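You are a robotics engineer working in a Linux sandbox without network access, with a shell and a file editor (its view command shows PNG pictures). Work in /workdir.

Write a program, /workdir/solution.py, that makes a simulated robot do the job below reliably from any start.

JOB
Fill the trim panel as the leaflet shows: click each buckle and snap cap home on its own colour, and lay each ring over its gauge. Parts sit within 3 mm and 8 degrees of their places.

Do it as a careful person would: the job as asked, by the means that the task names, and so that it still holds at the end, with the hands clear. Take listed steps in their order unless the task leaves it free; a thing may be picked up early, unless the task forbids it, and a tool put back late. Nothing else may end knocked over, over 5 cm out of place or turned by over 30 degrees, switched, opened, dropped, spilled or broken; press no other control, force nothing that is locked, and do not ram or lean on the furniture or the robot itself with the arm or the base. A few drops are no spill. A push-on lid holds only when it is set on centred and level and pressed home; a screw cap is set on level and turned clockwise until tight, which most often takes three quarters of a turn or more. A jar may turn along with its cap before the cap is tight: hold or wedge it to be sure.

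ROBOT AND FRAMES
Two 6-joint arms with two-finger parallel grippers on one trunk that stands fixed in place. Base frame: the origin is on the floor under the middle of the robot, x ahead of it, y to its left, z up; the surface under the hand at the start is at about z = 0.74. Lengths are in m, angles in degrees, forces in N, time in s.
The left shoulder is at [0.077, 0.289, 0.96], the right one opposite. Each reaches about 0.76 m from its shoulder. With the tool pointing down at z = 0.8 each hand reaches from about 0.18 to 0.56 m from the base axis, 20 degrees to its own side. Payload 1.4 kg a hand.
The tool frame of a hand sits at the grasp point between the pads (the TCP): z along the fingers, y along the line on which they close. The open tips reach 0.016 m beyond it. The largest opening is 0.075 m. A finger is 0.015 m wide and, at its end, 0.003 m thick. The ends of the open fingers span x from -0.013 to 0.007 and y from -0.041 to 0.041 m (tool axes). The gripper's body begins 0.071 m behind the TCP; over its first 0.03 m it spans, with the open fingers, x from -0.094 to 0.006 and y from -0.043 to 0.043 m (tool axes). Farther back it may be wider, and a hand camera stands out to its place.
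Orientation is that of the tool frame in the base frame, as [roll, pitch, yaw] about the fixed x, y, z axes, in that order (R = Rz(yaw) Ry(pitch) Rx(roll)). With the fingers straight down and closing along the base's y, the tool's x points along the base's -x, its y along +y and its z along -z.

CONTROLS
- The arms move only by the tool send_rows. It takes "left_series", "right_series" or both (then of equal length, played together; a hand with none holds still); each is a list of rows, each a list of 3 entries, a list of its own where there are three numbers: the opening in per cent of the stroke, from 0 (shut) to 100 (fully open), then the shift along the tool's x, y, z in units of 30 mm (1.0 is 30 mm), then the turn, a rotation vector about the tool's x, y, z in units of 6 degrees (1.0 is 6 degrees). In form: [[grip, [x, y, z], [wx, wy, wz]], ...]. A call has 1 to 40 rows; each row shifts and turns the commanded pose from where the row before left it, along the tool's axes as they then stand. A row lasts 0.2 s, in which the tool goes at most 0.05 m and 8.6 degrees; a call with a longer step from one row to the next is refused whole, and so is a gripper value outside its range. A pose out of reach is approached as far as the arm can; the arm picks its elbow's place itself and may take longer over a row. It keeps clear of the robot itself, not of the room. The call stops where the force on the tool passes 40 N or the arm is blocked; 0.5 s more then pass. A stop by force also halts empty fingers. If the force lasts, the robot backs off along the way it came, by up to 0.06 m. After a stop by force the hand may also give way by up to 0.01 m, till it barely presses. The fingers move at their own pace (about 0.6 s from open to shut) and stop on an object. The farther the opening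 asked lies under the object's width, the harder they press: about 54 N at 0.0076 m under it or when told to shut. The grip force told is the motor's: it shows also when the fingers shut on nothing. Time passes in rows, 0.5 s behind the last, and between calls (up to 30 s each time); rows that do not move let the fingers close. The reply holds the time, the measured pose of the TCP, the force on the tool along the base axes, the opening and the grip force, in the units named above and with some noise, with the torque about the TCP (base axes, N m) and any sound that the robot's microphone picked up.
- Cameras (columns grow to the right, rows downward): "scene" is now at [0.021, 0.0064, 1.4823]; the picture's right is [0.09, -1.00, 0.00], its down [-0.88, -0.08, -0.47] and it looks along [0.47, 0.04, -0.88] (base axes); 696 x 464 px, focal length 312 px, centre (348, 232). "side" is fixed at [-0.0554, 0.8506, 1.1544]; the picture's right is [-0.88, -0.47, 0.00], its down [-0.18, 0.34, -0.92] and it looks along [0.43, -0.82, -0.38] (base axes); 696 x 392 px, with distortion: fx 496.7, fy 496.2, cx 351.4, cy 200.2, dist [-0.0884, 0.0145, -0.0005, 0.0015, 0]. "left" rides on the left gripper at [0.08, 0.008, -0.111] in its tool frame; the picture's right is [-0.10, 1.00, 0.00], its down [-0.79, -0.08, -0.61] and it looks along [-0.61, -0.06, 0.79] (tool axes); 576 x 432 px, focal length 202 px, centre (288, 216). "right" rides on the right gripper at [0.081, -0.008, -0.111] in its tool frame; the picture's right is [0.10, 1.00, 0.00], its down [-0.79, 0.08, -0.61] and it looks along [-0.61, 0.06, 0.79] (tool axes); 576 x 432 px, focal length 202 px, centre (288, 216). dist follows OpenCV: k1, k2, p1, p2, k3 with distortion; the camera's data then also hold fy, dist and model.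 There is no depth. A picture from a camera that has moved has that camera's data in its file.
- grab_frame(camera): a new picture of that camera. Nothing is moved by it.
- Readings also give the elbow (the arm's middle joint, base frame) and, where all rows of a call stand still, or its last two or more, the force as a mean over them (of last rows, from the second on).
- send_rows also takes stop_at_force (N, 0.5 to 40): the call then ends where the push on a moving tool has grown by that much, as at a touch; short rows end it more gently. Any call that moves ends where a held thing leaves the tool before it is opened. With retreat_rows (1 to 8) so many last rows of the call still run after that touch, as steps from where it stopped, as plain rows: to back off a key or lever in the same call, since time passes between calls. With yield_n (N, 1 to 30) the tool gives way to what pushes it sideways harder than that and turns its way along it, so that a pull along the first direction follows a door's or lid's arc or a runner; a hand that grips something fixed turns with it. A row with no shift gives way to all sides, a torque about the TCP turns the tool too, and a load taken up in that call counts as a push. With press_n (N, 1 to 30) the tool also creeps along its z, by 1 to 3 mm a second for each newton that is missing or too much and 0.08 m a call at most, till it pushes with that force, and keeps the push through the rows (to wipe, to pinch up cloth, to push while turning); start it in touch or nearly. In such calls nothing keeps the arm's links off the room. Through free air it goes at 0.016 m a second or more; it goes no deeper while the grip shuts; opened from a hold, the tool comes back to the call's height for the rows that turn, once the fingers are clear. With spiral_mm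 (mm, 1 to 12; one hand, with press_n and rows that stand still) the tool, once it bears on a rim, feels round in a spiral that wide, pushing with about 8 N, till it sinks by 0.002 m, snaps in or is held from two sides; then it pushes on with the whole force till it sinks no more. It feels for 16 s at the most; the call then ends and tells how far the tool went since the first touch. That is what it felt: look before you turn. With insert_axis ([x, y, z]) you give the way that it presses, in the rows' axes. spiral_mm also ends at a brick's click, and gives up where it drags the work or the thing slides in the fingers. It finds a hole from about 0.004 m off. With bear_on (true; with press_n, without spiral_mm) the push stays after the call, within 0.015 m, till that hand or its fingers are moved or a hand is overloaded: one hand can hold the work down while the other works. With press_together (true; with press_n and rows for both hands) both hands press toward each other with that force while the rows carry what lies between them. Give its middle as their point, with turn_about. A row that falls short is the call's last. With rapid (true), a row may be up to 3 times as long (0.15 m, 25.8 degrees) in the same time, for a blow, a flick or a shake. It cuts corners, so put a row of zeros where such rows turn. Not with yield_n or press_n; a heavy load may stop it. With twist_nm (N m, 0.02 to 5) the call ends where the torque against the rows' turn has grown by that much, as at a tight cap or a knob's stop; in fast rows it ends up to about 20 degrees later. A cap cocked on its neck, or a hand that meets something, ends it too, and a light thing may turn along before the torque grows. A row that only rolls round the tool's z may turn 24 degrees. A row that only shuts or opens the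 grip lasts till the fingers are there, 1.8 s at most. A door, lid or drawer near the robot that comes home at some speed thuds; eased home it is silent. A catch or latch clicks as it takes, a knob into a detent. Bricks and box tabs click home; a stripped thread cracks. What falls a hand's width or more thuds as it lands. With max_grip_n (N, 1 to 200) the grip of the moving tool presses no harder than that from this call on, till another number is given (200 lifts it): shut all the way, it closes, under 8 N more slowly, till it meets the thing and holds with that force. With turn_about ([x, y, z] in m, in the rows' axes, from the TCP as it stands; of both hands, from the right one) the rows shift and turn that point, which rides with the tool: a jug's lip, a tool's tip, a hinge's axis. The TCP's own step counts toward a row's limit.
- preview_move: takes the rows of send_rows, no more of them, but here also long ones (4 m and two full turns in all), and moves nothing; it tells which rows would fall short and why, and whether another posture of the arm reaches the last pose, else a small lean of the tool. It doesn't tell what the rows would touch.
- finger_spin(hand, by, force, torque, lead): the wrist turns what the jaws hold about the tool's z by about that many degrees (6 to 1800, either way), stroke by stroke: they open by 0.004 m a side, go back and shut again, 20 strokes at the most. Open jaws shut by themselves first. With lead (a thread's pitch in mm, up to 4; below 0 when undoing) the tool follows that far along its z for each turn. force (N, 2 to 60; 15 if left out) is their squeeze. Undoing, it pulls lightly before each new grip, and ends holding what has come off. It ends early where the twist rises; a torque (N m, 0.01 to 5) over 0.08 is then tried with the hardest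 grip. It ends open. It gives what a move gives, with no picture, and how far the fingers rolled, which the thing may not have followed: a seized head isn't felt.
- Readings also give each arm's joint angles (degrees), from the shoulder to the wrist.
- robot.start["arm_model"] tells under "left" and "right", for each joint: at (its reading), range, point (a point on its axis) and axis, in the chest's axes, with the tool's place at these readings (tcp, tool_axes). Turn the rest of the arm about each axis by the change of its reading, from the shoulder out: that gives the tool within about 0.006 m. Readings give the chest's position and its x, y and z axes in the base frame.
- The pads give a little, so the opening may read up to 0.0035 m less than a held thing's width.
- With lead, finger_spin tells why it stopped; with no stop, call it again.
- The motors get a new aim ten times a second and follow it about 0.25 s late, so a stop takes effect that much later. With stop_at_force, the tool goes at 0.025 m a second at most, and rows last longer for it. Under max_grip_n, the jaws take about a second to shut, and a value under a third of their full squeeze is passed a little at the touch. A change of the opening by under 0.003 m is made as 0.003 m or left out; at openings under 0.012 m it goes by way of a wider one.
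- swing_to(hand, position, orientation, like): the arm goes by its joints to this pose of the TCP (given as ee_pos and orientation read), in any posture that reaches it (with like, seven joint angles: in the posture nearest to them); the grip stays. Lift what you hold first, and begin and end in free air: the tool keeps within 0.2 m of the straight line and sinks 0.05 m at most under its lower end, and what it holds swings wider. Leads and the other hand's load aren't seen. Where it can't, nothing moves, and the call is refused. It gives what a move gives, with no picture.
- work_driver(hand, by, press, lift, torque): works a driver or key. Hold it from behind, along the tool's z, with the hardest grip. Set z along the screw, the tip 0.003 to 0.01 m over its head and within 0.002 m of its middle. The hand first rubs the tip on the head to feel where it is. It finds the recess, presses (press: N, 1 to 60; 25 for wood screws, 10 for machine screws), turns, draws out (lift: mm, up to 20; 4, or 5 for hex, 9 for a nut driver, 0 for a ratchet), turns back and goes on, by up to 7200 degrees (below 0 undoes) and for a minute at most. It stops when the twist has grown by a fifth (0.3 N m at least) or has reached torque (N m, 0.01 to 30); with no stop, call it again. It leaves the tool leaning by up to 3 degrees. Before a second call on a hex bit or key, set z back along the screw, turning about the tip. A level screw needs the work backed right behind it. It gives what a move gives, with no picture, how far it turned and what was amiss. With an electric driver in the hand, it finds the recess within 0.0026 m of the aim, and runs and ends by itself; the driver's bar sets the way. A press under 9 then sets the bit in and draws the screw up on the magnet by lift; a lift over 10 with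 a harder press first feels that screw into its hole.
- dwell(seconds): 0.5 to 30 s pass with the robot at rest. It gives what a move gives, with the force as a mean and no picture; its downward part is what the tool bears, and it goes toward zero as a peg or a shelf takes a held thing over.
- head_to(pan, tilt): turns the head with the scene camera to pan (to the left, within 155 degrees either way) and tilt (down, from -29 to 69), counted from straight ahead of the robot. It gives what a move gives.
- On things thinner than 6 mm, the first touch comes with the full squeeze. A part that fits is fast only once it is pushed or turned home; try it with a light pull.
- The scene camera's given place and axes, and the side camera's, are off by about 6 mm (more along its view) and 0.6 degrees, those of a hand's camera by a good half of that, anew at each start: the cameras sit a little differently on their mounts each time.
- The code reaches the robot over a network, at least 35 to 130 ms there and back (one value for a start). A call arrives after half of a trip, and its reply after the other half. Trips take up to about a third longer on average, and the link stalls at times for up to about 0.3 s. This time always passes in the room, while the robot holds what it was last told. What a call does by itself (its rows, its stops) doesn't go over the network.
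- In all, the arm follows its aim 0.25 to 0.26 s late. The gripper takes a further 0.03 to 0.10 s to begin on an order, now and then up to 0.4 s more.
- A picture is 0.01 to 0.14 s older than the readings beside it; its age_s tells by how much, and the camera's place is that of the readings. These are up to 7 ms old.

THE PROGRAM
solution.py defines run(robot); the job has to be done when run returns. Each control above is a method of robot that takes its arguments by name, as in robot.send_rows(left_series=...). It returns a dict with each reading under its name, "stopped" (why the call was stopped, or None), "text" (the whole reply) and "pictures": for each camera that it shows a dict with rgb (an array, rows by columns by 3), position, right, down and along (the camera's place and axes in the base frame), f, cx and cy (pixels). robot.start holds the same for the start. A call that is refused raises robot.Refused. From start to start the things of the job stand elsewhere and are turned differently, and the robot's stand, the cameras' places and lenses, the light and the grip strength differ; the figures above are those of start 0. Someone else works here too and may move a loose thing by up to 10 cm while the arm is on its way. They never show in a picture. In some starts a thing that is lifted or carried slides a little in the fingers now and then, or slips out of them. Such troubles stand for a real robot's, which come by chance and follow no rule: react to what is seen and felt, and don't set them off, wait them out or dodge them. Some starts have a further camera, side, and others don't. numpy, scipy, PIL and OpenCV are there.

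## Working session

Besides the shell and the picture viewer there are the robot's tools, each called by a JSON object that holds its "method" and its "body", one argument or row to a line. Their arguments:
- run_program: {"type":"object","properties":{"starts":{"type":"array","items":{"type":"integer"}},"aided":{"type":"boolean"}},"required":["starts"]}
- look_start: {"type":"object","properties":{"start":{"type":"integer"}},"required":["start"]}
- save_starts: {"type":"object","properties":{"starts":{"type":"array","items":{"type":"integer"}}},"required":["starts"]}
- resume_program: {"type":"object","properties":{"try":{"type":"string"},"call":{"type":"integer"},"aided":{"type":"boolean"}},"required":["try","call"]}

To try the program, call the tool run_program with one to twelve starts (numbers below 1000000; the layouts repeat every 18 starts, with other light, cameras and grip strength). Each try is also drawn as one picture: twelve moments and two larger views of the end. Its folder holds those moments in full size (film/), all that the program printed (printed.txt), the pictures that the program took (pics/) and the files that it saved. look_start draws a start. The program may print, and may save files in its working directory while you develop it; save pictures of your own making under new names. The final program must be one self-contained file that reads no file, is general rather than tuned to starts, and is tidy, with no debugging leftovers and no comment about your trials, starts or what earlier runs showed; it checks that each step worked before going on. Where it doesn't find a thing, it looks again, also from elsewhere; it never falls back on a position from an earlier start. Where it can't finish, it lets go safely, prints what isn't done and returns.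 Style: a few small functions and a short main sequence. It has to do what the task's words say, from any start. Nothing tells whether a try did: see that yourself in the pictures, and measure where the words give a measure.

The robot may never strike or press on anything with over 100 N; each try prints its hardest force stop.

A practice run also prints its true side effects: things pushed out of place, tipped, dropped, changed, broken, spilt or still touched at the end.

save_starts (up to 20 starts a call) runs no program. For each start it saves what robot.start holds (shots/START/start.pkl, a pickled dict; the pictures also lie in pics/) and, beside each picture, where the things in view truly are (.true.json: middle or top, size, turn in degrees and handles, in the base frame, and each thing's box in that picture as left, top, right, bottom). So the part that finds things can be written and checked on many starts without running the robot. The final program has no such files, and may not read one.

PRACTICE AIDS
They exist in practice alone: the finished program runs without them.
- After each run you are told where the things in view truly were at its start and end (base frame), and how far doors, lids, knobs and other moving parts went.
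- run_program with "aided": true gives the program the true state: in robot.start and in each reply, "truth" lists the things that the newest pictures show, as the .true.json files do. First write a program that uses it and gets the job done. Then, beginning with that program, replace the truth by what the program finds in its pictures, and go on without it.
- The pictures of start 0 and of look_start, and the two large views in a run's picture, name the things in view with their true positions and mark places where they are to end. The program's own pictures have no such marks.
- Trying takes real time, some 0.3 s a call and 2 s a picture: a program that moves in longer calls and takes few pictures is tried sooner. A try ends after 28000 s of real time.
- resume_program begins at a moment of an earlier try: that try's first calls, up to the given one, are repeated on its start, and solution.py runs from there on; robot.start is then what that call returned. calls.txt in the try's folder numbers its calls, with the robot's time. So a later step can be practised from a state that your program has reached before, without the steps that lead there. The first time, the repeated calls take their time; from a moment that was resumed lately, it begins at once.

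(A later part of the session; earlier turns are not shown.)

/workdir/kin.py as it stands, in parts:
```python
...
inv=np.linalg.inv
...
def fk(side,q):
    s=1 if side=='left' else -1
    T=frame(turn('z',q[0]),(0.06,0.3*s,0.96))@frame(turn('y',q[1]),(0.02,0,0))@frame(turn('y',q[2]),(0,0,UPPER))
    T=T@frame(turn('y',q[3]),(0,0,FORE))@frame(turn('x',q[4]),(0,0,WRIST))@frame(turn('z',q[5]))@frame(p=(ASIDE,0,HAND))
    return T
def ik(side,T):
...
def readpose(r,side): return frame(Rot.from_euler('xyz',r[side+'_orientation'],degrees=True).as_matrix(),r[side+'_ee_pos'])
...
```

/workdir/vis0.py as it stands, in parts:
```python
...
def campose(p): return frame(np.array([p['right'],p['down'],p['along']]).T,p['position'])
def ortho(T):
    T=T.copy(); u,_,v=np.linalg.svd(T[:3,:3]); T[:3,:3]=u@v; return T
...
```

```bash
cd /workdir && cat > ks.py <<'E'
from vis0 import *
np.set_printoptions(precision=3,suppress=True,linewidth=190)
log=pickle.load(open('runs/007_start0/log.pkl','rb'))
def untw(T): return np.r_[T[:3,3]*1000,np.degrees(Rot.from_matrix(T[:3,:3]).as_rotvec())]
for side in('left','right'):
    A=[];B=[];C=[];M=[]
    for l in log:
        if l['side']!=side: continue
        q=ik(side,readpose(l['r'],side)); j=np.array(l['r'][side+'_joint angles'])[[0,1,3,4,5,6]]
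        A.append(q);B.append(j)
    A=np.array(A);B=np.array(B); sg=[]
    for k in range(6):
        c=np.polyfit(B[:,k],A[:,k],1); sg.append(np.sign(c[0])); print(side,k,c,np.mean(A[:,k]-sg[k]*B[:,k]),np.std(A[:,k]-sg[k]*B[:,k]))
    off=np.mean(A-B*sg,0)
    for l in log:
        if l['side']!=side: continue
        j=np.array(l['r'][side+'_joint angles'])[[0,1,3,4,5,6]]*sg+off
        C.append(np.r_[untw(inv(fk(side,j))@readpose(l['r'],side)),untw(inv(fk(side,j))@ortho(campose(l['pic']))),untw(inv(readpose(l['r'],side))@ortho(campose(l['pic'])))])
    print(np.mean(C,0),'\n',np.std(C,0))
print({k:v for k,v in log[3]['pic'].items() if k!='rgb'}); print(log[3]['r']['left_ee_pos'],log[3]['r']['left_orientation'],log[3]['r']['left_joint angles'])
E
python3 ks.py
```

```text
left 0 [-1.     0.003] -0.0017103618616147692 0.03496539199197424
left 1 [ 1.001 -0.038] -0.012001293842713258 0.0372037556931564
left 2 [  1.001 -13.83 ] -13.760080305350465 0.06536761034960382
left 3 [ 1.    13.756] 13.760025704959373 0.06247855231241211
left 4 [-0.999 89.947] 90.00017478136232 0.03712890355361023
left 5 [-1.    -0.003] -0.007006471925828553 0.04427189546422242
[   0.039    0.018   -0.002   -0.003    0.001    0.001   80.143    7.572 -111.157  -28.501  -31.369   91.681   80.106    7.557 -111.154  -28.5    -31.371   91.679] 
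 [0.29  0.254 0.186 0.045 0.05  0.049 0.268 0.21  0.204 0.054 0.053 0.05  0.187 0.196 0.173 0.047 0.044 0.03 ]
right 0 [1.    0.002] -0.007312537665968944 0.03417056977876367
right 1 [ 1.001 -0.031] 0.015308673608087414 0.055554497436697825
right 2 [  1.001 -13.833] -13.773435590534449 0.07753926865939945
right 3 [ 1.001 13.719] 13.767442950070533 0.06726214044565866
right 4 [  1.    -89.993] -89.99808729952156 0.042271628769696264
right 5 [1.    0.002] 0.0032756188191954126 0.04950834157407573
[   0.021   -0.004    0.006    0.001    0.      -0.001   80.489   -7.616 -111.672  -30.597  -27.734   80.997   80.469   -7.611 -111.678  -30.598  -27.734   80.998] 
 [0.278 0.246 0.229 0.039 0.059 0.059 0.269 0.238 0.216 0.047 0.047 0.041 0.257 0.176 0.179 0.041 0.037 0.033]
{'position': array([0.437, 0.178, 0.853]), 'right': array([0.57, 0.82, 0.06]), 'down': array([ 0.193, -0.205,  0.96 ]), 'along': array([ 0.799, -0.535, -0.275]), 'f': 201.9, 'cx': 288.0, 'cy': 216.0, 'age_s': 0.029}
[0.5456, 0.105, 0.8105] [179.8, 36.4, 149.5] [20.8, 42.4, 0.0, 91.0, 10.6, 84.5, -7.8]
```

```bash
mkdir -p /workdir/src /workdir/old && cd /workdir && cp *.py old/ && cat > src/a_kin.py <<'E'
import cv2
import numpy as np
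from numpy.linalg import inv, norm, solve

# ---------------------------------------------------------------- geometry

def shift(x=0.0, y=0.0, z=0.0):
    T = np.eye(4)
    T[:3, 3] = x, y, z
    return T


def spin(x=0.0, y=0.0, z=0.0):
    """Turn given as a rotation vector."""
    T = np.eye(4)
    T[:3, :3] = cv2.Rodrigues(np.radians([x, y, z], dtype=float))[0]
    return T


def twist(v):
    return shift(*v[:3]) @ spin(*v[3:])


def untwist(T):
    R = T[:3, :3]
    axis = np.array([R[2, 1] - R[1, 2], R[0, 2] - R[2, 0], R[1, 0] - R[0, 1]]) / 2
    angle = np.degrees(np.arctan2(norm(axis), (np.trace(R) - 1) / 2))
    return np.r_[T[:3, 3], axis * angle / max(norm(axis), 1e-12)]


def apply(T, points):
    return np.asarray(points) @ T[:3, :3].T + T[:3, 3]


def between(A, B, share):
    """The pose at this share of the straight way from A to B."""
    return A @ twist(share * untwist(inv(A) @ B))


def derivative(function, x, step=1e-3):
    """How the pose function(x) twists, in its own axes, with each entry of x."""
    back = inv(function(x))
    return np.array([untwist(back @ function(x + step * e)) / step for e in np.eye(len(x))]).T


def facing(yaw=0.0, tilt=0.0):
    """Tool axes with the fingers down, turned by yaw and leaning forward by tilt."""
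    return spin(z=yaw) @ spin(y=180 - tilt)


# ---------------------------------------------------------------- arms

UPPER_ARM, FOREARM, WRIST, PALM, ASIDE = 264.0, 252.24, 74.0, 166.3, 44.0
ARM_BASE = {"left": (60, 300, 960), "right": (60, -300, 960)}


def forward(q):
    """Pose of the TCP, seen from the arm's base, at the joint angles q."""
    T = spin(z=q[0]) @ shift(x=20) @ spin(y=q[1]) @ shift(z=UPPER_ARM) @ spin(y=q[2]) @ shift(z=FOREARM)
    return T @ spin(y=q[3]) @ shift(z=WRIST) @ spin(x=q[4]) @ spin(z=q[5]) @ shift(ASIDE, 0, PALM)


def backward(T):
    """Joint angles for a pose of the TCP; the elbow's is negative where the pose is too far."""
    wrist = apply(T, (-ASIDE, 0, -PALM))
    yaw = np.degrees(np.arctan2(wrist[1], wrist[0]))
    R = (spin(z=-yaw) @ T)[:3, :3]
    pitch, side = np.arctan2(R[0, 2], R[2, 2]) % (2 * np.pi), -np.degrees(np.arcsin(R[1, 2]))
    out, up = norm(wrist[:2]) - 20 - WRIST * np.sin(pitch), wrist[2] - WRIST * np.cos(pitch)
    c = (out ** 2 + up ** 2 - UPPER_ARM ** 2 - FOREARM ** 2) / (2 * UPPER_ARM * FOREARM)
    elbow = np.arccos(max(c, -1)) if c < 1 else -np.arccosh(c)
    shoulder = np.arctan2(out, up) - np.arctan2(FOREARM * np.sin(elbow), UPPER_ARM + FOREARM * np.cos(elbow))
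    x = (spin(y=np.degrees(pitch)) @ spin(x=side))[:3, :3].T @ R[:, 0]
    return np.array([yaw, *np.degrees([shoulder, elbow, pitch - shoulder - elbow]), side,
                     np.degrees(np.arctan2(x[1], x[0]))])


def read_pose(reply, side):
    roll, pitch, yaw = reply[side + "_orientation"]
    place = 1000 * np.array(reply[side + "_ee_pos"]) - ARM_BASE[side]
    return shift(*place) @ spin(z=yaw) @ spin(y=pitch) @ spin(x=roll)


def rows_along(poses, grip):
    """Rows of send_rows that lead through the poses, none of them too long."""
    rows = []
    for A, B in zip(poses, poses[1:]):
        way = untwist(inv(A) @ B)
        count = int(max(norm(way[:3]) / 48, norm(way[3:]) / 8.3)) + 1
        for i in range(count):
            step = untwist(inv(between(A, B, i / count)) @ between(A, B, (i + 1) / count))
            rows.append([grip, (step[:3] / 30).tolist(), (step[3:] / 6).tolist()])
    return rows

E
cat > x1.py <<'E'
import pickle
np.set_printoptions(precision=2,suppress=True,linewidth=200)
LOG=[]
class Arm:
    def __init__(s,robot,side):
        s.robot,s.side,s.grip=robot,side,100
        s.q=backward(read_pose(robot.start,side)); s.aim=s.q.copy()
        s.lead=np.array([[-.5,-1.5,-1.5,-.9,-.9,-.8],[.5,1.5,.8,.9,.9,.8]])
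    def send(s,aims,hold=1,tag='',**k):
        rows=rows_along([forward(q) for q in [s.aim,*aims]+[aims[-1]]*hold],s.grip)
        r=s.robot.send_rows(**{s.side+'_series':rows},**k); q0=s.q
        s.q=backward(read_pose(r,s.side)); s.aim=aims[-1].copy(); s.r=r
        if r['stopped']: s.aim=s.q.copy(); print(r['text'][:300])
        LOG.append(dict(side=s.side,tag=tag,q0=q0,q=s.q,aim=s.aim,F=r[s.side+'_wrist_force'],M=r[s.side+'_wrist_torque'],t=r['time_s']))
    def go(s,T,step=40,hold=1,tag='',learn=True):
        A=forward(s.q); way=untwist(inv(A)@T); n=int(max(norm(way[:3])/step,norm(way[3:])/7))+1
        q=s.q; aims=[]; lead=s.aim-s.q; q0=s.q
        for i in range(n):
            q1=backward(between(A,T,(i+1)/n)); d=q1-q; q=q1
            lead=np.where(abs(d)*n>0.05,np.where(d>0,s.lead[1],s.lead[0]),lead)
            aims.append(q+lead)
        s.send(aims,hold,tag); LOG[-1]['goal']=q
        for j in range(6):
            k=int(d[j]>0); got=s.aim[j]-s.q[j]
            if learn and abs(d[j])*n>0.05: s.lead[k,j]+=0.8*np.clip(got-s.lead[k,j],-.6,.6)
        return (forward(s.q)-T)[:3,3],s.q-q
def at(side,p,yaw=0,tilt=0): return shift(*(np.array(p)-ARM_BASE[side]))@facing(yaw,tilt)
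def run(robot):
    L,R=Arm(robot,'left'),Arm(robot,'right'); rng=np.random.default_rng(0)
    R.go(at('right',[280,-420,960]),learn=False)
    L.go(at('left',[400,200,900]),learn=False)
    for i in range(14):
        tilt=rng.uniform(0,42); a=rng.uniform(-35,15); r=532+240*np.sin(np.radians(tilt))-44*np.cos(np.radians(tilt))-rng.uniform(15,100 if i%2 else 25)
        p=np.array([60+r*np.cos(np.radians(a)),300+r*np.sin(np.radians(a)),0]); yaw=a+rng.uniform(-20,20)
        print('site',p,yaw,tilt,backward(at('left',p+[0,0,810],yaw,tilt)))
        L.go(at('left',p+[0,0,865],yaw,tilt),hold=2,learn=False,tag='far')
        for z in(840,820,812,810,810,810,810):
            e,dq=L.go(at('left',p+[0,0,z],yaw,tilt),step=10,tag='near'); print('  ',z,e,dq,L.aim-L.q)
        L.go(at('left',p+[0,0,865],yaw,tilt),learn=False,tag='up')
    pickle.dump(LOG,open('log.pkl','wb'))
E
cat src/a_kin.py x1.py > solution.py; python3 -c "
from solution import *
import kin
q=np.array([10,40,50,60,20,30.]); print(backward(forward(q))); T=kin.fk('left',q); print(T, forward(q)+shift(60,300,960)-np.eye(4))"
```

```text
[10. 40. 50. 60. 20. 30.]
[[-0.74  0.43  0.52  0.59]
 [ 0.35  0.9  -0.26  0.36]
 [-0.58 -0.01 -0.81  0.94]
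 [ 0.    0.    0.    1.  ]] [[ -0.74   0.43   0.52 586.1 ]
 [  0.35   0.9   -0.26 356.  ]
 [ -0.58  -0.01  -0.81 937.25]
 [  0.     0.     0.     1.  ]]
```

{"method": "run_program", "body": {
  "starts": [0,1]
}}

```text
start 0: the program ran to its end; ended at 162 s after 128 calls; force stops 0; side effects: none; picture: runs/008_start0/film.png
truly, at the start (base frame, m): round ring middle [0.421, -0.311, 0.757], turned -83.0 degrees; d-shaped ring middle [0.328, -0.234, 0.757], turned -83.0 degrees; square ring middle [0.492, -0.214, 0.757], turned -83.0 degrees; triangle ring middle [0.343, -0.321, 0.757], turned -83.0 degrees; oval ring middle [0.41, -0.224, 0.757], turned -83.0 degrees; buckle tongue middle [0.41, 0.45, 0.746], turned -113.0 degrees; buckle tongue middle [0.313, 0.313, 0.746], turned -83.0 degrees; buckle tongue middle [0.557, 0.334, 0.746], turned -100.0 degrees; buckle tongue middle [0.479, 0.321, 0.746], turned -66.0 degrees; buckle tongue middle [0.317, 0.404, 0.746], turned -71.0 degrees; buckle tongue middle [0.39, 0.312, 0.746], turned -82.0 degrees; snap cap middle [0.276, 0.076, 0.745], turned -66.0 degrees; snap cap middle [0.281, -0.132, 0.745], turned 90.0 degrees; snap cap middle [0.425, -0.396, 0.745], turned 27.0 degrees; snap cap middle [0.283, 0.128, 0.745], turned 146.0 degrees; snap cap middle [0.314, 0.016, 0.745], turned 164.0 degrees
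truly, at the end (base frame, m): round ring middle [0.421, -0.311, 0.757], turned -83.0 degrees; d-shaped ring middle [0.328, -0.234, 0.757], turned -83.0 degrees; square ring middle [0.492, -0.214, 0.757], turned -83.0 degrees; triangle ring middle [0.343, -0.321, 0.757], turned -83.0 degrees; oval ring middle [0.41, -0.224, 0.757], turned -83.0 degrees; buckle tongue middle [0.41, 0.45, 0.746], turned -113.0 degrees; buckle tongue middle [0.313, 0.313, 0.746], turned -83.0 degrees; buckle tongue middle [0.557, 0.334, 0.746], turned -100.0 degrees; buckle tongue middle [0.479, 0.321, 0.746], turned -66.0 degrees; buckle tongue middle [0.317, 0.404, 0.746], turned -71.0 degrees; buckle tongue middle [0.39, 0.312, 0.746], turned -82.0 degrees; snap cap middle [0.276, 0.076, 0.745], turned -66.0 degrees; snap cap middle [0.281, -0.132, 0.745], turned 90.0 degrees; snap cap middle [0.425, -0.396, 0.745], turned 27.0 degrees; snap cap middle [0.283, 0.128, 0.745], turned 146.0 degrees; snap cap middle [0.314, 0.016, 0.745], turned 164.0 degrees
.91 -0.39 -0.02 -0.06] [ 0.28  0.59  0.09 -0.72 -0.61 -0.44]
site [576.25 386.52   0.  ] 14.441203387681313 16.447998022182773 [ 9.47 59.96 38.99 64.66 -1.41 -4.77]
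   840 [0.85 2.28 1.2 ] [ 0.28 -0.15  0.05 -0.27  0.18  0.03] [-0.3   0.93  0.47 -0.53  0.49  0.65]
   820 [1.55 2.68 7.5 ] [ 0.24 -0.57 -0.56  0.48 -0.03  0.1 ] [-0.49  1.47  1.04 -1.06 -0.59  0.55]
   812 [-0.75  1.88  1.3 ] [ 0.21 -0.71  1.09 -0.74 -0.02  0.06] [-0.65  2.06 -0.16 -0.23 -0.58 -0.53]
   810 [-2.75 -0.22 -4.7 ] [ 0.01  0.12  0.81 -0.37 -0.04  0.04] [-0.61  1.72 -1.69  1.01 -0.54 -0.55]
   810 [2.15 0.58 3.  ] [ 0.01 -0.04 -0.56  0.15 -0.02  0.06] [-0.63 -2.02 -0.8   0.78 -0.51 -0.62]
   810 [2.05 0.48 2.9 ] [ 0.   -0.07 -0.48  0.1  -0.02  0.05] [-0.63 -1.95  0.92 -0.58 -0.49 -0.6 ]
   810 [ 0.15 -0.22 -3.4 ] [-0.02  0.58 -0.35  0.02  0.03  0.02] [-0.61  1.17  1.18 -0.58 -0.52 -0.6 ]
site [536.77 355.44   0.  ] -3.793014897612025 3.5286444304601625 [ 5.95 64.08 31.11 81.33  0.6   9.73]
   840 [-4.37  1.86 -3.7 ] [ 0.26 -0.11  1.17 -0.13 -0.06 -0.03] [-0.05  1.4  -0.07 -0.45 -0.54 -0.58]
   820 [-1.87 -1.34  0.7 ] [-0.11 -0.44  0.72 -0.04  0.05 -0.1 ] [-0.5   1.81 -0.09 -0.43  0.47 -0.48]
   812 [0.63 1.46 2.7 ] [ 0.14 -0.27 -0.12  0.11 -0.05  0.05] [-0.14  2.    0.27 -0.55 -0.5   0.61]
   810 [-0.57 -0.74 -0.3 ] [-0.12 -0.06  0.21 -0.04 -0.12 -0.01] [-0.4   2.01  0.03 -0.49 -0.38  0.62]
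   810 [-0.57 -0.34 -2.1 ] [-0.01  0.09  0.33 -0.27  0.08  0.  ] [-0.11  1.91 -1.23 -0.22  0.41  0.62]
   810 [0.43 0.96 1.5 ] [ 0.07  0.01 -0.37  0.27 -0.08  0.08] [-0.18 -2.04 -0.8   0.54 -0.43  0.54]
   810 [ 1.73 -0.94  1.8 ] [-0.11 -0.05 -0.36  0.04  0.06 -0.01] [-0.32 -1.99  0.44 -0.54  0.36 -0.57]
site [565.9 -17.    0. ] -46.060419583946725 36.81233769404956 [-30.4   59.54  45.23  39.45   9.31  12.65]
   840 [-2.6  0.2 -2.8] [-0.13  0.34 -0.35  0.83 -0.1  -0.03] [ 0.03  1.59  0.71 -1.36  0.46 -0.55]
   820 [-0.6 -0.9  0. ] [-0.15  0.06 -0.17  0.18 -0.19 -0.08] [ 0.15  1.59  0.81 -1.19  0.56 -0.47]
   812 [-0.2 -0.7  0.4] [-0.09 -0.19  0.35 -0.38 -0.07  0.08] [ 0.21  1.79  0.42 -0.77  0.59  0.53]
   810 [-1.5 -0.1 -4.4] [-0.09  0.41  0.07 -0.05 -0.02  0.03] [ 0.28  1.35 -0.94  0.64  0.6  -0.58]
   810 [-0.9  0.3 -2.3] [-0.05  0.2   0.03  0.07 -0.13 -0.04] [ 0.32 -2.23 -0.96  0.57  0.73 -0.54]
   810 [-0.6  0.2 -1.9] [-0.04  0.16  0.05 -0.01 -0.1  -0.05] [ 0.34 -2.35 -1.   -0.84  0.7  -0.49]
   810 [-0.3  0.1 -1.4] [-0.03  0.21 -0.17  0.16 -0.1  -0.04] [ 0.37 -2.53 -0.83 -1.    0.78 -0.45]

start 1: the program ran to its end; ended at 163 s after 128 calls; force stops 0; side effects: none; picture: runs/008_start1/film.png
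truly, at the start (base frame, m): round ring middle [0.561, -0.463, 0.757], turned -81.0 degrees; d-shaped ring middle [0.465, -0.389, 0.757], turned -81.0 degrees; square ring middle [0.629, -0.363, 0.757], turned -81.0 degrees; triangle ring middle [0.483, -0.475, 0.757], turned -81.0 degrees; oval ring middle [0.547, -0.376, 0.757], turned -81.0 degrees; buckle tongue middle [0.497, 0.284, 0.746], turned -79.0 degrees; buckle tongue middle [0.41, 0.157, 0.746], turned -104.0 degrees; buckle tongue middle [0.689, 0.185, 0.746], turned -113.0 degrees; buckle tongue middle [0.69, 0.27, 0.746], turned -117.0 degrees; buckle tongue middle [0.405, 0.27, 0.746], turned -57.0 degrees; buckle tongue middle [0.492, 0.161, 0.746], turned -70.0 degrees; snap cap middle [0.37, 0.017, 0.745], turned 36.0 degrees; snap cap middle [0.468, 0.414, 0.745], turned 123.0 degrees; snap cap middle [0.381, -0.548, 0.745], turned -143.0 degrees; snap cap middle [0.334, 0.236, 0.745], turned 174.0 degrees; snap cap middle [0.703, -0.005, 0.745], turned -117.0 degrees
truly, at the end (base frame, m): round ring middle [0.561, -0.463, 0.757], turned -81.0 degrees; d-shaped ring middle [0.465, -0.389, 0.757], turned -81.0 degrees; square ring middle [0.629, -0.363, 0.757], turned -81.0 degrees; triangle ring middle [0.483, -0.475, 0.757], turned -81.0 degrees; oval ring middle [0.547, -0.376, 0.757], turned -81.0 degrees; buckle tongue middle [0.497, 0.284, 0.746], turned -79.0 degrees; buckle tongue middle [0.41, 0.157, 0.746], turned -104.0 degrees; buckle tongue middle [0.689, 0.185, 0.746], turned -113.0 degrees; buckle tongue middle [0.69, 0.27, 0.746], turned -117.0 degrees; buckle tongue middle [0.405, 0.27, 0.746], turned -57.0 degrees; buckle tongue middle [0.492, 0.161, 0.746], turned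 -70.0 degrees; snap cap middle [0.37, 0.017, 0.745], turned 36.0 degrees; snap cap middle [0.468, 0.414, 0.745], turned 123.0 degrees; snap cap middle [0.381, -0.548, 0.745], turned -143.0 degrees; snap cap middle [0.334, 0.236, 0.745], turned 174.0 degrees; snap cap middle [0.703, -0.005, 0.745], turned -117.0 degrees
.75  0.03 -0.12] [-0.01 -1.11 -1.66  0.58  0.7  -0.36]
site [576.25 386.52   0.  ] 14.441203387681313 16.447998022182773 [ 9.47 59.96 38.99 64.66 -1.41 -4.77]
   840 [2.15 4.88 8.1 ] [ 0.53 -0.58 -0.64  0.25  0.23  0.38] [-0.55  2.22 -0.62  0.07 -0.57 -0.76]
   820 [1.15 0.38 2.6 ] [ 0.09  0.37 -1.3   0.96  0.21  0.02] [-0.53  1.74  0.52 -0.85 -0.74 -0.71]
   812 [-0.35  0.38 -1.  ] [ 0.02  0.04  0.15 -0.12 -0.16 -0.24] [-0.53  1.77 -0.45 -0.24 -0.53 -0.48]
   810 [ 0.15 -0.12  0.7 ] [ 0.02 -0.08 -0.    0.02  0.11  0.06] [-0.55  1.86 -0.42 -0.29  0.59  0.61]
   810 [ 0.15 -0.12  0.5 ] [-0.02 -0.05 -0.01  0.02 -0.08 -0.27] [-0.53  1.89 -0.41 -0.3  -0.48 -0.44]
   810 [ 0.75 -0.62  0.6 ] [-0.05 -0.04 -0.04 -0.08  0.08 -0.01] [-0.47  1.92 -0.36 -0.23  0.53  0.63]
   810 [-0.45  2.98  0.3 ] [ 0.3  -0.06  0.05 -0.04 -0.06  0.13] [ 0.11  1.98 -0.41  0.97 -0.43  0.5 ]
site [536.77 355.44   0.  ] -3.793014897612025 3.5286444304601625 [ 5.95 64.08 31.11 81.33  0.6   9.73]
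   840 [0.73 0.26 0.2 ] [-0.02 -0.26  0.42 -0.47 -0.16 -0.12] [ 0.19 -1.19 -0.84  0.18  0.71  0.75]
   820 [-0.37  0.16 -3.9 ] [ 0.03 -0.17  1.21 -1.11  0.01 -0.06] [ 0.16  2.08 -1.96  1.2   0.67  0.79]
   812 [0.93 0.36 3.4 ] [ 0.08 -0.16 -0.49  0.41  0.15  0.08] [ 0.08  2.21 -0.74  0.17  0.52  0.69]
   810 [ 0.23 -2.04  2.2 ] [-0.28 -0.06 -0.38  0.45 -0.11 -0.07] [-0.25  2.24 -0.46 -0.21 -0.34 -0.43]
   810 [-0.37  0.06 -0.5 ] [ 0.03  0.3  -0.45  0.39  0.06  0.04] [ 0.15  1.92 -0.09 -0.5   0.6   0.67]
   810 [-4.27  0.16 -6.6 ] [ 0.02 -0.01  1.64 -0.81 -0.14  0.04] [ 0.13 -1.23 -1.81  0.38 -0.22  0.63]
   810 [-3.57  0.16 -3.5 ] [ 0.07 -0.53  1.87 -0.91  0.03  0.08] [ 0.06 -0.7  -3.49  1.87  0.59  0.56]
site [565.9 -17.    0. ] -46.060419583946725 36.81233769404956 [-30.4   59.54  45.23  39.45   9.31  12.65]
   840 [ 0.7 -1.9  2.6] [-0.11  0.53 -1.66  1.25  0.03 -0.04] [ 0.27  1.45  1.01 -1.2  -0.28 -0.4 ]
   820 [ 0.8 -1.9  4.4] [-0.11  0.02 -0.97  0.76 -0.   -0.09] [ 0.36  1.54  0.8  -1.19 -0.28 -0.31]
   812 [ 1.3 -1.8  4.1] [-0.1  -0.63  0.66 -0.96 -0.06  0.03] [ 0.44  2.17 -0.35  0.06 -0.22  0.64]
   810 [-1.2 -0.4 -1.1] [-0.09 -0.04  0.28 -0.13  0.    0.05] [ 0.52  2.06 -2.38  1.57  0.59  0.59]
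   810 [ 0.8 -0.   1.3] [ 0.07  0.04 -0.36  0.25  0.12  0.  ] [ 0.42  2.02 -1.97  1.3   0.47 -0.41]
   810 [-0.5 -2.2  0.9] [-0.2   0.06 -0.3   0.13 -0.04 -0.22] [-0.11  1.95  0.12 -0.56 -0.24 -0.18]
   810 [ 1.7 -0.   2.8] [ 0.06 -0.11 -0.32  0.11 -0.07  0.03] [ 0.38 -1.13  0.38 -0.64 -0.16  0.62]
```

```bash
cd /workdir && cat > t.py <<'E'
import pickle,numpy as np
np.set_printoptions(precision=2,suppress=True,linewidth=200)
L=pickle.load(open('runs/008_start0/log.pkl','rb'))
for l in L[1:66]:
    print('%-4s'%l['tag'],l['q'][1:4].round(0),'want',(l['goal']-l['q0'])[1:4],'moved',(l['q']-l['q0'])[1:4],'lead',(l['aim']-l['q']),'sum %.2f'%(l['aim']-l['q'])[1:4].sum(),l['F'])
E
python3 t.py
```

```text
     [30. 71. 78.] want [12.2  -3.76 -8.2 ] moved [12.77 -4.26 -8.6 ] lead [ 0.35  0.93 -0.99 -0.5  -0.6   1.05] sum -0.56 [-7.5, 2.6, -1.1]
far  [67. 15. 73.] want [ 50.77 -84.54   8.84] moved [ 37.11 -56.73  -5.68] lead [ -0.57  15.15 -29.31  15.42   0.58   0.49] sum 1.27 [-4.5, 2.3, -0.9]
near [70. 12. 71.] want [ 4.1  -2.75 -0.98] moved [ 3.35 -2.52 -1.56] lead [-0.54  2.24 -1.73 -0.32 -0.67 -0.71] sum 0.19 [-6.8, 3.7, 0.4]
near [70. 20. 65.] want [-0.39  6.59 -5.1 ] moved [-0.78  8.05 -5.54] lead [-0.51  2.37 -0.66  0.    0.77  0.86] sum 1.71 [-0.1, 0.7, 2.2]
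near [71. 21. 65.] want [ 0.37  0.39 -1.4 ] moved [ 1.23  0.43 -0.84] lead [-0.48  1.44  0.29 -0.64 -0.71  0.52] sum 1.08 [2.7, -0.5, 2.2]
near [71. 20. 64.] want [-0.84  0.38 -0.99] moved [ 0.   -0.34 -0.35] lead [-0.49 -2.34  1.02 -1.17 -0.57 -0.45] sum -2.49 [5.6, -1.5, -1.2]
near [70. 22. 63.] want [-0.84  0.73 -0.64] moved [-0.48  1.24 -1.22] lead [-0.45 -2.34  0.26 -0.43  0.73  0.63] sum -2.51 [14.9, -4.6, -0.8]
near [70. 21. 64.] want [-0.36 -0.51  0.58] moved [-0.47 -0.67  0.49] lead [-0.4  -2.16 -1.53  0.99 -0.46  0.59] sum -2.70 [-0.7, 0.9, -3.3]
near [70. 22. 63.] want [0.11 0.16 0.09] moved [-0.17  1.35 -0.36] lead [-0.33  2.1  -0.82  1.41  0.8   0.53] sum 2.68 [1.3, 0.0, 2.6]
up   [71. 14. 73.] want [ 10.98 -35.34  23.9 ] moved [ 0.78 -7.9   9.86] lead [  0.19  12.23 -29.    15.37   0.61  -0.49] sum -1.40 [12.0, -4.8, -0.5]
far  [49. 52. 46.] want [-21.81  37.24 -27.1 ] moved [-21.64  37.77 -26.76] lead [-0.14  1.87 -2.09  0.98 -0.7  -0.61] sum 0.76 [-9.7, -1.5, -0.5]
near [51. 54. 42.] want [ 1.31  2.59 -4.95] moved [ 1.65  1.84 -4.47] lead [-0.36  1.7   0.64 -1.03 -0.49 -0.45] sum 1.31 [0.6, 1.5, 4.5]
near [52. 57. 38.] want [ 1.17  2.71 -3.94] moved [ 1.19  2.69 -4.08] lead [ 0.28  1.76  0.38 -0.8  -0.44  0.49] sum 1.34 [0.4, -1.1, 3.8]
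near [52. 58. 36.] want [ 0.66  0.67 -1.19] moved [ 0.57  0.82 -1.29] lead [-0.29  1.86  0.23 -0.73 -0.44 -0.47] sum 1.36 [0.5, 0.6, 3.2]
near [53. 57. 36.] want [ 0.27  0.   -0.23] moved [ 0.26 -0.19  0.05] lead [ 0.14  1.85  0.42 -1.03 -0.35 -0.47] sum 1.25 [-1.4, -0.5, 2.3]
near [53. 57. 36.] want [ 0.01  0.2  -0.28] moved [ 0.03  0.16 -0.43] lead [-0.22  1.83  0.29 -0.82  0.59 -0.51] sum 1.31 [-0.6, -0.8, 3.4]
near [53. 57. 36.] want [-0.02  0.04  0.15] moved [ 0.18 -0.14  0.4 ] lead [ 0.04  1.64  0.47  1.07 -0.46 -0.52] sum 3.18 [-0.6, -1.0, 2.5]
near [53. 58. 36.] want [-0.19  0.18 -0.25] moved [-0.24  0.25 -0.51] lead [-0.11 -2.13  0.21 -0.6  -0.36 -0.46] sum -2.51 [10.0, 1.2, -1.3]
up   [47. 52. 45.] want [-3.8  -5.96  9.99] moved [-5.46 -5.2   8.9 ] lead [-0.   -0.48 -2.32  2.2   0.54  0.48] sum -0.59 [-2.1, -0.7, -2.1]
far  [66. 15. 77.] want [ 19.88 -38.63  32.98] moved [ 19.35 -37.53  32.37] lead [ 0.54  2.38 -2.66  1.73  0.85  0.8 ] sum 1.45 [-12.6, -3.6, -1.7]
near [66. 21. 72.] want [-1.16  7.94 -6.73] moved [-0.76  5.89 -5.39] lead [ 0.49 -2.54  2.28 -1.99  0.68  0.43] sum -2.25 [12.7, 2.2, 0.0]
near [66. 27. 66.] want [-0.35  6.49 -5.84] moved [ 0.24  5.82 -6.05] lead [ 0.48  1.25  1.38 -0.92  0.69 -0.41] sum 1.72 [1.2, -1.0, 3.6]
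near [65. 29. 64.] want [-0.38  2.07 -1.4 ] moved [-0.42  2.84 -1.65] lead [ 0.52 -2.42  0.42 -0.71  0.64  0.37] sum -2.71 [14.8, 3.7, -2.1]
near [66. 28. 64.] want [ 0.11 -0.44 -0.15] moved [ 0.19 -1.04 -0.07] lead [ 0.38  1.29 -0.96 -0.84 -0.34 -0.45] sum -0.51 [-12.9, -5.0, -0.5]
near [65. 28. 64.] want [-0.08  0.59 -0.08] moved [-0.21 -0.11 -0.06] lead [-0.03 -2.29  1.42 -0.84  0.68 -0.39] sum -1.72 [5.8, 1.9, -0.8]
near [66. 29. 64.] want [ 0.13  0.71 -0.02] moved [0.14 0.42 0.02] lead [ 0.35  1.3   1.47 -0.88  0.55  0.3 ] sum 1.89 [-1.1, -1.2, 3.1]
near [66. 29. 64.] want [-0.01  0.29 -0.04] moved [ 0.06  0.28 -0.04] lead [-0.07  1.23  1.42 -0.88 -0.44 -0.44] sum 1.77 [2.0, 0.3, 2.5]
up   [66. 15. 77.] want [  1.3  -15.2   13.85] moved [  0.75 -14.35  13.46] lead [-0.06  1.84 -1.94  1.5  -0.43 -0.39] sum 1.41 [-9.5, -2.5, -1.0]
far  [46. 58. 43.] want [-19.89  41.66 -35.33] moved [-20.76  42.9  -34.42] lead [ 0.1   2.18 -2.33  0.2  -0.59 -0.67] sum 0.05 [-9.0, 6.4, -0.8]
near [48. 60. 37.] want [ 2.54  1.64 -5.47] moved [ 2.16  2.93 -5.52] lead [ 0.43  1.68  0.13 -0.79 -0.53 -0.53] sum 1.02 [-0.4, 0.7, 2.5]
near [50. 61. 35.] want [ 2.01  0.52 -3.39] moved [ 2.44  0.78 -2.7 ] lead [ 0.42  1.18  0.68 -1.49 -0.62 -0.56] sum 0.36 [-0.2, 0.4, 2.4]
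near [50. 62. 32.] want [ 0.3   0.34 -2.02] moved [-0.    0.97 -2.77] lead [ 0.44  1.57  0.1  -0.53 -0.47 -0.48] sum 1.14 [0.2, -0.8, 3.5]
near [50. 62. 32.] want [ 0.49 -0.49  0.43] moved [ 0.19 -0.11  0.3 ] lead [ 0.45  1.81 -1.46  1.25  0.5   0.25] sum 1.60 [-8.5, 3.3, 1.2]
near [51. 62. 33.] want [ 0.3  -0.37  0.13] moved [ 0.45 -0.32  0.47] lead [ 0.29  1.6  -1.44  0.88 -0.56 -0.6 ] sum 1.04 [-9.1, 5.5, 0.5]
near [51. 62. 32.] want [-0.15 -0.05 -0.34] moved [-0.35  0.02 -0.92] lead [ 0.04 -2.12 -1.5  -0.22 -0.59 -0.49] sum -3.84 [3.0, -0.9, -3.2]
near [51. 62. 32.] want [ 0.2  -0.07  0.58] moved [0.17 0.   0.13] lead [ 0.3   1.65 -1.56  1.4  -0.59  0.29] sum 1.50 [-8.8, 4.3, -0.3]
up   [45. 56. 42.] want [-4.19 -5.51 10.1 ] moved [-5.39 -5.82  9.85] lead [-0.01 -0.96 -1.24  1.56 -0.55  0.3 ] sum -0.64 [-0.8, 0.6, -3.3]
far  [67. 18. 59.] want [ 21.46 -37.43  16.65] moved [ 21.64 -38.04  17.32] lead [ 0.08  1.46 -0.94  0.64 -0.52 -0.53] sum 1.16 [-15.8, 2.5, -1.2]
near [66. 26. 53.] want [-0.61  7.12 -6.76] moved [-1.03  8.29 -6.65] lead [-0.13 -1.74 -0.92 -0.45  0.36  0.23] sum -3.12 [15.6, -1.8, -1.3]
near [67. 27. 50.] want [ 0.99  2.27 -4.12] moved [ 1.48  0.64 -2.74] lead [-0.17  1.15  1.4  -1.81 -0.48 -0.48] sum 0.74 [1.2, 0.0, 2.0]
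near [67. 30. 47.] want [-0.11  2.7  -2.84] moved [-0.45  3.15 -3.09] lead [-0.24 -1.83 -0.19 -0.66  0.31  0.28] sum -2.68 [14.7, -1.4, -1.3]
near [67. 30. 46.] want [ 0.44 -0.2  -0.1 ] moved [ 0.09  0.14 -0.84] lead [-0.32  1.6  -1.88  0.03 -0.48  0.25] sum -0.25 [-0.4, 0.4, 1.4]
near [67. 30. 46.] want [ 0.34 -0.34  0.74] moved [ 0.07 -0.14  0.48] lead [-0.34  1.8  -2.01  1.58 -0.42  0.24] sum 1.37 [-11.3, 1.9, 0.0]
near [67. 29. 47.] want [ 0.28 -0.19  0.27] moved [ 0.13 -0.52  0.7 ] lead [-0.4   1.9  -1.64  1.09  0.2   0.21] sum 1.34 [-14.9, 1.3, 1.0]
near [67. 30. 47.] want [ 0.15  0.33 -0.44] moved [ 0.17  0.29 -0.17] lead [-0.35  1.85 -0.07 -0.49 -0.38  0.2 ] sum 1.29 [-5.0, 1.6, 2.1]
up   [67. 21. 57.] want [ -0.66 -11.23  11.64] moved [ 0.05 -8.9   9.66] lead [-0.36  1.14 -4.04  3.16  0.24  0.25] sum 0.26 [-3.4, 0.5, -1.6]
far  [46. 52. 81.] want [-21.36  31.43  23.9 ] moved [-21.7   31.6   24.06] lead [ 0.09 -1.56 -0.25  1.02  0.33 -0.56] sum -0.79 [7.7, -3.7, -0.3]
near [48. 55. 76.] want [ 1.59  3.38 -4.97] moved [ 2.02  2.5  -4.42] lead [ 0.49  1.42  0.8  -0.98  0.32 -0.53] sum 1.24 [-0.2, -0.7, 2.7]
near [49. 58. 72.] want [ 0.91  3.16 -4.16] moved [ 0.76  3.07 -4.43] lead [ 0.45  1.66  0.49 -0.61  0.45 -0.54] sum 1.54 [0.1, -0.6, 2.3]
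near [49. 59. 71.] want [ 0.77  0.87 -1.14] moved [ 0.85  0.56 -0.81] lead [ 0.28  1.54  0.78 -0.99  0.51 -0.51] sum 1.34 [0.0, -1.5, 3.1]
near [50. 59. 71.] want [ 0.08  0.49 -0.67] moved [ 0.2   0.11 -0.31] lead [-0.19  1.43  1.11 -1.28  0.58 -0.46] sum 1.26 [-1.0, 0.5, 2.7]
near [49. 59. 70.] want [-0.13  0.39 -0.36] moved [-0.18  0.58 -0.61] lead [ 0.25 -1.85  0.83 -0.95  0.57  0.17] sum -1.97 [3.4, -2.6, -1.3]
near [49. 59. 70.] want [ 0.05 -0.2   0.26] moved [ 0.06 -0.36  0.41] lead [-0.17  1.45 -1.55  1.02  0.68 -0.47] sum 0.93 [-8.3, 5.1, -0.3]
near [50. 59. 70.] want [-0.01  0.16 -0.15] moved [ 0.06  0.38 -0.56] lead [ 0.13  1.38  0.65 -0.6   0.48  0.12] sum 1.44 [0.2, -1.9, 2.8]
up   [46. 51. 81.] want [-3.44 -7.02 10.58] moved [-3.81 -8.05 10.87] lead [-0.2  -1.49 -0.55  0.77 -0.3  -0.51] sum -1.27 [0.1, 0.0, -2.2]
far  [65. 17. 73.] want [ 19.79 -34.05  -7.87] moved [ 19.61 -34.18  -7.61] lead [ 0.24  1.63 -1.45  0.8  -1.02 -0.7 ] sum 0.98 [-13.7, 4.6, -1.9]
near [64. 26. 66.] want [-0.86  7.84 -6.93] moved [-1.06  8.87 -7.38] lead [ 0.22 -1.66 -0.33 -0.23 -1.01 -0.57] sum -2.21 [13.5, -4.7, -0.4]
near [65. 28. 63.] want [ 0.46  3.01 -3.85] moved [ 0.45  2.35 -3.18] lead [ 0.3   1.46  0.88 -0.99 -1.05 -0.48] sum 1.36 [-0.1, -1.4, 2.9]
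near [65. 29. 61.] want [ 0.29  1.95 -2.23] moved [ 0.46  0.97 -1.54] lead [ 0.35  1.29  1.68 -1.49 -0.89  0.07] sum 1.48 [0.2, -0.8, 2.4]
near [65. 31. 59.] want [-0.09  1.28 -1.07] moved [-0.17  1.8  -1.6 ] lead [ 0.4  -1.62  0.66 -0.74  0.39 -0.38] sum -1.70 [12.1, -3.9, -0.4]
near [65. 30. 60.] want [ 0.08 -0.52  0.53] moved [ 0.25 -1.11  0.72] lead [ 0.35  1.15 -0.99  0.87 -0.82  0.09] sum 1.04 [-11.8, 3.9, 0.4]
near [65. 30. 60.] want [-0.17  0.59 -0.18] moved [-0.25  0.28 -0.23] lead [ 0.27 -1.55  1.07 -0.81  0.24  0.03] sum -1.29 [7.5, -2.7, 0.0]
near [65. 31. 60.] want [0.08 0.31 0.05] moved [ 0.16  0.34 -0.11] lead [-0.14  1.12  0.97 -0.65 -0.81 -0.39] sum 1.44 [-4.5, 1.5, 1.6]
up   [66. 18. 72.] want [  0.34 -13.36  13.07] moved [  0.57 -12.54  12.49] lead [-0.15  0.9  -1.93  1.49 -0.82 -0.44] sum 0.46 [-8.8, 3.0, -1.1]
far  [47. 54. 51.] want [-19.57  36.25 -21.45] moved [-18.9   36.06 -21.06] lead [ 0.01 -2.22  1.17 -1.2   0.85  0.65] sum -2.26 [11.3, -1.1, -0.1]
```

```bash
cd /workdir && python3 - <<'E'
s=open('x1.py').read().split('def run')[0]
open('xlib.py','w').write(s)
open('x2.py','w').write('''
from scipy.spatial.transform import Rotation as Rot
def run(robot):
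    L,R=Arm(robot,'left'),Arm(robot,'right'); rng=np.random.default_rng(0)
    R.go(at('right',[280,-420,960]),learn=False)
    for q0 in ([-20,50,55,50,5,5.],[-20,62,25,55,5,5.]):
        q0=np.array(q0); T=forward(q0)
        L.go(T,learn=False)
        r=robot.swing_to(hand='left',position=((T[:3,3]+ARM_BASE['left'])/1000).tolist(),orientation=Rot.from_matrix(T[:3,:3]).as_euler('xyz',degrees=True).tolist())
        L.aim=q0.copy(); L.q=backward(read_pose(r,'left')); print('swing',L.aim-L.q,T[:3,3]+ARM_BASE['left'],r['text'][:80])
        for j in(2,1,3):
            for d in list(np.arange(.25,3.1,.25))+list(np.arange(2.5,-.1,-.5))+list(np.arange(-.25,-3.1,-.25))+[0]:
                L.send([q0+np.eye(6)[j]*d],hold=2); print(j,'%5.2f'%d,L.q-q0,'lead %.2f'%(L.aim-L.q)[j],L.r['left_mean force'])
''')
E
cat src/a_kin.py xlib.py x2.py > solution.py
```

```text
(no output)
```

{"method": "run_program", "body": {
  "starts": [0],
  "aided": true
}}

```text
start 0: the program ran to its end; ended at 224 s after 191 calls; force stops 0; side effects: none; picture: runs/009_start0/film.png
truly, at the start (base frame, m): round ring middle [0.421, -0.311, 0.757], turned -83.0 degrees; d-shaped ring middle [0.328, -0.234, 0.757], turned -83.0 degrees; square ring middle [0.492, -0.214, 0.757], turned -83.0 degrees; triangle ring middle [0.343, -0.321, 0.757], turned -83.0 degrees; oval ring middle [0.41, -0.224, 0.757], turned -83.0 degrees; buckle tongue middle [0.41, 0.45, 0.746], turned -113.0 degrees; buckle tongue middle [0.313, 0.313, 0.746], turned -83.0 degrees; buckle tongue middle [0.557, 0.334, 0.746], turned -100.0 degrees; buckle tongue middle [0.479, 0.321, 0.746], turned -66.0 degrees; buckle tongue middle [0.317, 0.404, 0.746], turned -71.0 degrees;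 buckle tongue middle [0.39, 0.312, 0.746], turned -82.0 degrees; snap cap middle [0.276, 0.076, 0.745], turned -66.0 degrees; snap cap middle [0.281, -0.132, 0.745], turned 90.0 degrees; snap cap middle [0.425, -0.396, 0.745], turned 27.0 degrees; snap cap middle [0.283, 0.128, 0.745], turned 146.0 degrees; snap cap middle [0.314, 0.016, 0.745], turned 164.0 degrees
truly, at the end (base frame, m): round ring middle [0.421, -0.311, 0.757], turned -83.0 degrees; d-shaped ring middle [0.328, -0.234, 0.757], turned -83.0 degrees; square ring middle [0.492, -0.214, 0.757], turned -83.0 degrees; triangle ring middle [0.343, -0.321, 0.757], turned -83.0 degrees; oval ring middle [0.41, -0.224, 0.757], turned -83.0 degrees; buckle tongue middle [0.41, 0.45, 0.746], turned -113.0 degrees; buckle tongue middle [0.313, 0.313, 0.746], turned -83.0 degrees; buckle tongue middle [0.557, 0.334, 0.746], turned -100.0 degrees; buckle tongue middle [0.479, 0.321, 0.746], turned -66.0 degrees; buckle tongue middle [0.317, 0.404, 0.746], turned -71.0 degrees; buckle tongue middle [0.39, 0.312, 0.746], turned -82.0 degrees; snap cap middle [0.276, 0.076, 0.745], turned -66.0 degrees; snap cap middle [0.281, -0.132, 0.745], turned 90.0 degrees; snap cap middle [0.425, -0.396, 0.745], turned 27.0 degrees; snap cap middle [0.283, 0.128, 0.745], turned 146.0 degrees; snap cap middle [0.314, 0.016, 0.745], turned 164.0 degrees
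0.03 -0.05] lead -2.69 [-1.45, 0.5, -3.31]
1  0.00 [ 0.   -0.29 -0.57  0.33  0.04 -0.07] lead 0.29 [1.86, -0.72, 0.71]
3  0.25 [-0.02 -0.36 -0.4   0.22 -0.01 -0.01] lead 0.03 [-0.45, 0.11, 0.8]
3  0.50 [-0.04 -0.27 -0.57  0.6  -0.01 -0.08] lead -0.10 [-8.13, 3.22, -1.22]
3  0.75 [-0.04 -0.27 -0.57  0.6  -0.01 -0.08] lead 0.15 [-1.96, 0.75, 0.3]
3  1.00 [ 0.   -0.34 -0.43  0.54  0.01 -0.05] lead 0.46 [1.04, -0.26, 0.66]
3  1.25 [-0.02 -0.44  0.36  0.43 -0.12 -0.11] lead 0.82 [2.83, -1.11, 0.98]
3  1.50 [-0.03 -0.3   0.05  0.91  0.02 -0.02] lead 0.59 [-6.03, 2.52, -1.02]
3  1.75 [-0.07 -0.17 -0.19  1.42 -0.1  -0.1 ] lead 0.33 [-6.87, 2.71, -1.03]
3  2.00 [-0.03 -0.17 -0.18  1.42 -0.08 -0.07] lead 0.58 [-4.41, 1.45, -0.67]
3  2.25 [-0.01 -0.22 -0.11  1.91 -0.01 -0.02] lead 0.34 [-8.96, 3.25, -1.98]
3  2.50 [-0.02 -0.32  0.04  1.85 -0.01 -0.03] lead 0.65 [2.1, -0.47, 0.81]
3  2.75 [-0.04 -0.21 -0.2   2.38 -0.07 -0.02] lead 0.37 [-9.33, 3.02, -1.5]
3  3.00 [-0.03 -0.19 -0.61  2.98 -0.03 -0.08] lead 0.02 [-8.91, 2.92, -1.62]
3  2.50 [-0.   -0.13 -0.73  3.04 -0.02 -0.06] lead -0.54 [-6.01, 1.97, -0.25]
3  2.00 [-0.01 -0.06 -0.86  3.1  -0.02 -0.06] lead -1.10 [-8.0, 3.34, -1.28]
3  1.50 [ 0.07 -0.25 -0.54  2.37  0.08 -0.04] lead -0.87 [1.46, -0.84, 1.4]
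3  1.00 [ 0.03 -0.17 -0.69  2.33 -0.04 -0.08] lead -1.33 [-3.66, 0.98, 0.06]
3  0.50 [ 0.03 -0.15 -0.67  2.19 -0.03 -0.08] lead -1.69 [-7.06, 2.39, -0.5]
3  0.00 [ 0.03 -0.32 -0.61  1.7  -0.01 -0.04] lead -1.70 [-9.93, 3.09, -1.03]
3 -0.25 [ 0.04 -0.3  -0.73  0.78 -0.03 -0.1 ] lead -1.03 [0.97, -0.84, 1.52]
3 -0.50 [ 0.04 -0.26 -0.73  0.75 -0.02 -0.1 ] lead -1.25 [-9.45, 3.41, -1.32]
3 -0.75 [ 0.02 -0.26 -0.76 -0.02 -0.01 -0.1 ] lead -0.73 [3.24, -1.19, 1.91]
3 -1.00 [ 0.04 -0.13 -1.02  0.1   0.01 -0.08] lead -1.10 [4.03, -1.34, 1.91]
3 -1.25 [ 0.02 -0.1  -1.02  0.08 -0.01 -0.1 ] lead -1.33 [-8.87, 2.79, -1.26]
3 -1.50 [-0.01 -0.24 -0.77 -0.43 -0.02 -0.07] lead -1.07 [3.29, -1.08, 1.73]
3 -1.75 [ 0.04 -0.17 -0.87 -0.41  0.01 -0.03] lead -1.34 [-4.54, 1.75, -0.12]
3 -2.00 [ 0.01 -0.2  -0.81 -0.53 -0.   -0.06] lead -1.47 [-0.97, 0.51, 0.59]
3 -2.25 [ 0.05 -0.23 -0.76 -1.37 -0.01 -0.09] lead -0.88 [6.29, -2.3, 2.24]
3 -2.50 [ 0.02 -0.23 -0.7  -1.42 -0.03 -0.11] lead -1.08 [-3.9, 1.33, 0.18]
3 -2.75 [-0.05  0.   -1.19 -1.37 -0.1  -0.11] lead -1.38 [0.06, -0.05, 1.19]
3 -3.00 [-0.01 -0.2   0.08 -2.74 -0.04 -0.1 ] lead -0.26 [4.06, -1.56, 1.48]
3  0.00 [-0.04 -0.16 -0.03 -1.26 -0.04 -0.09] lead 1.26 [-3.02, 0.86, -0.28]
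```

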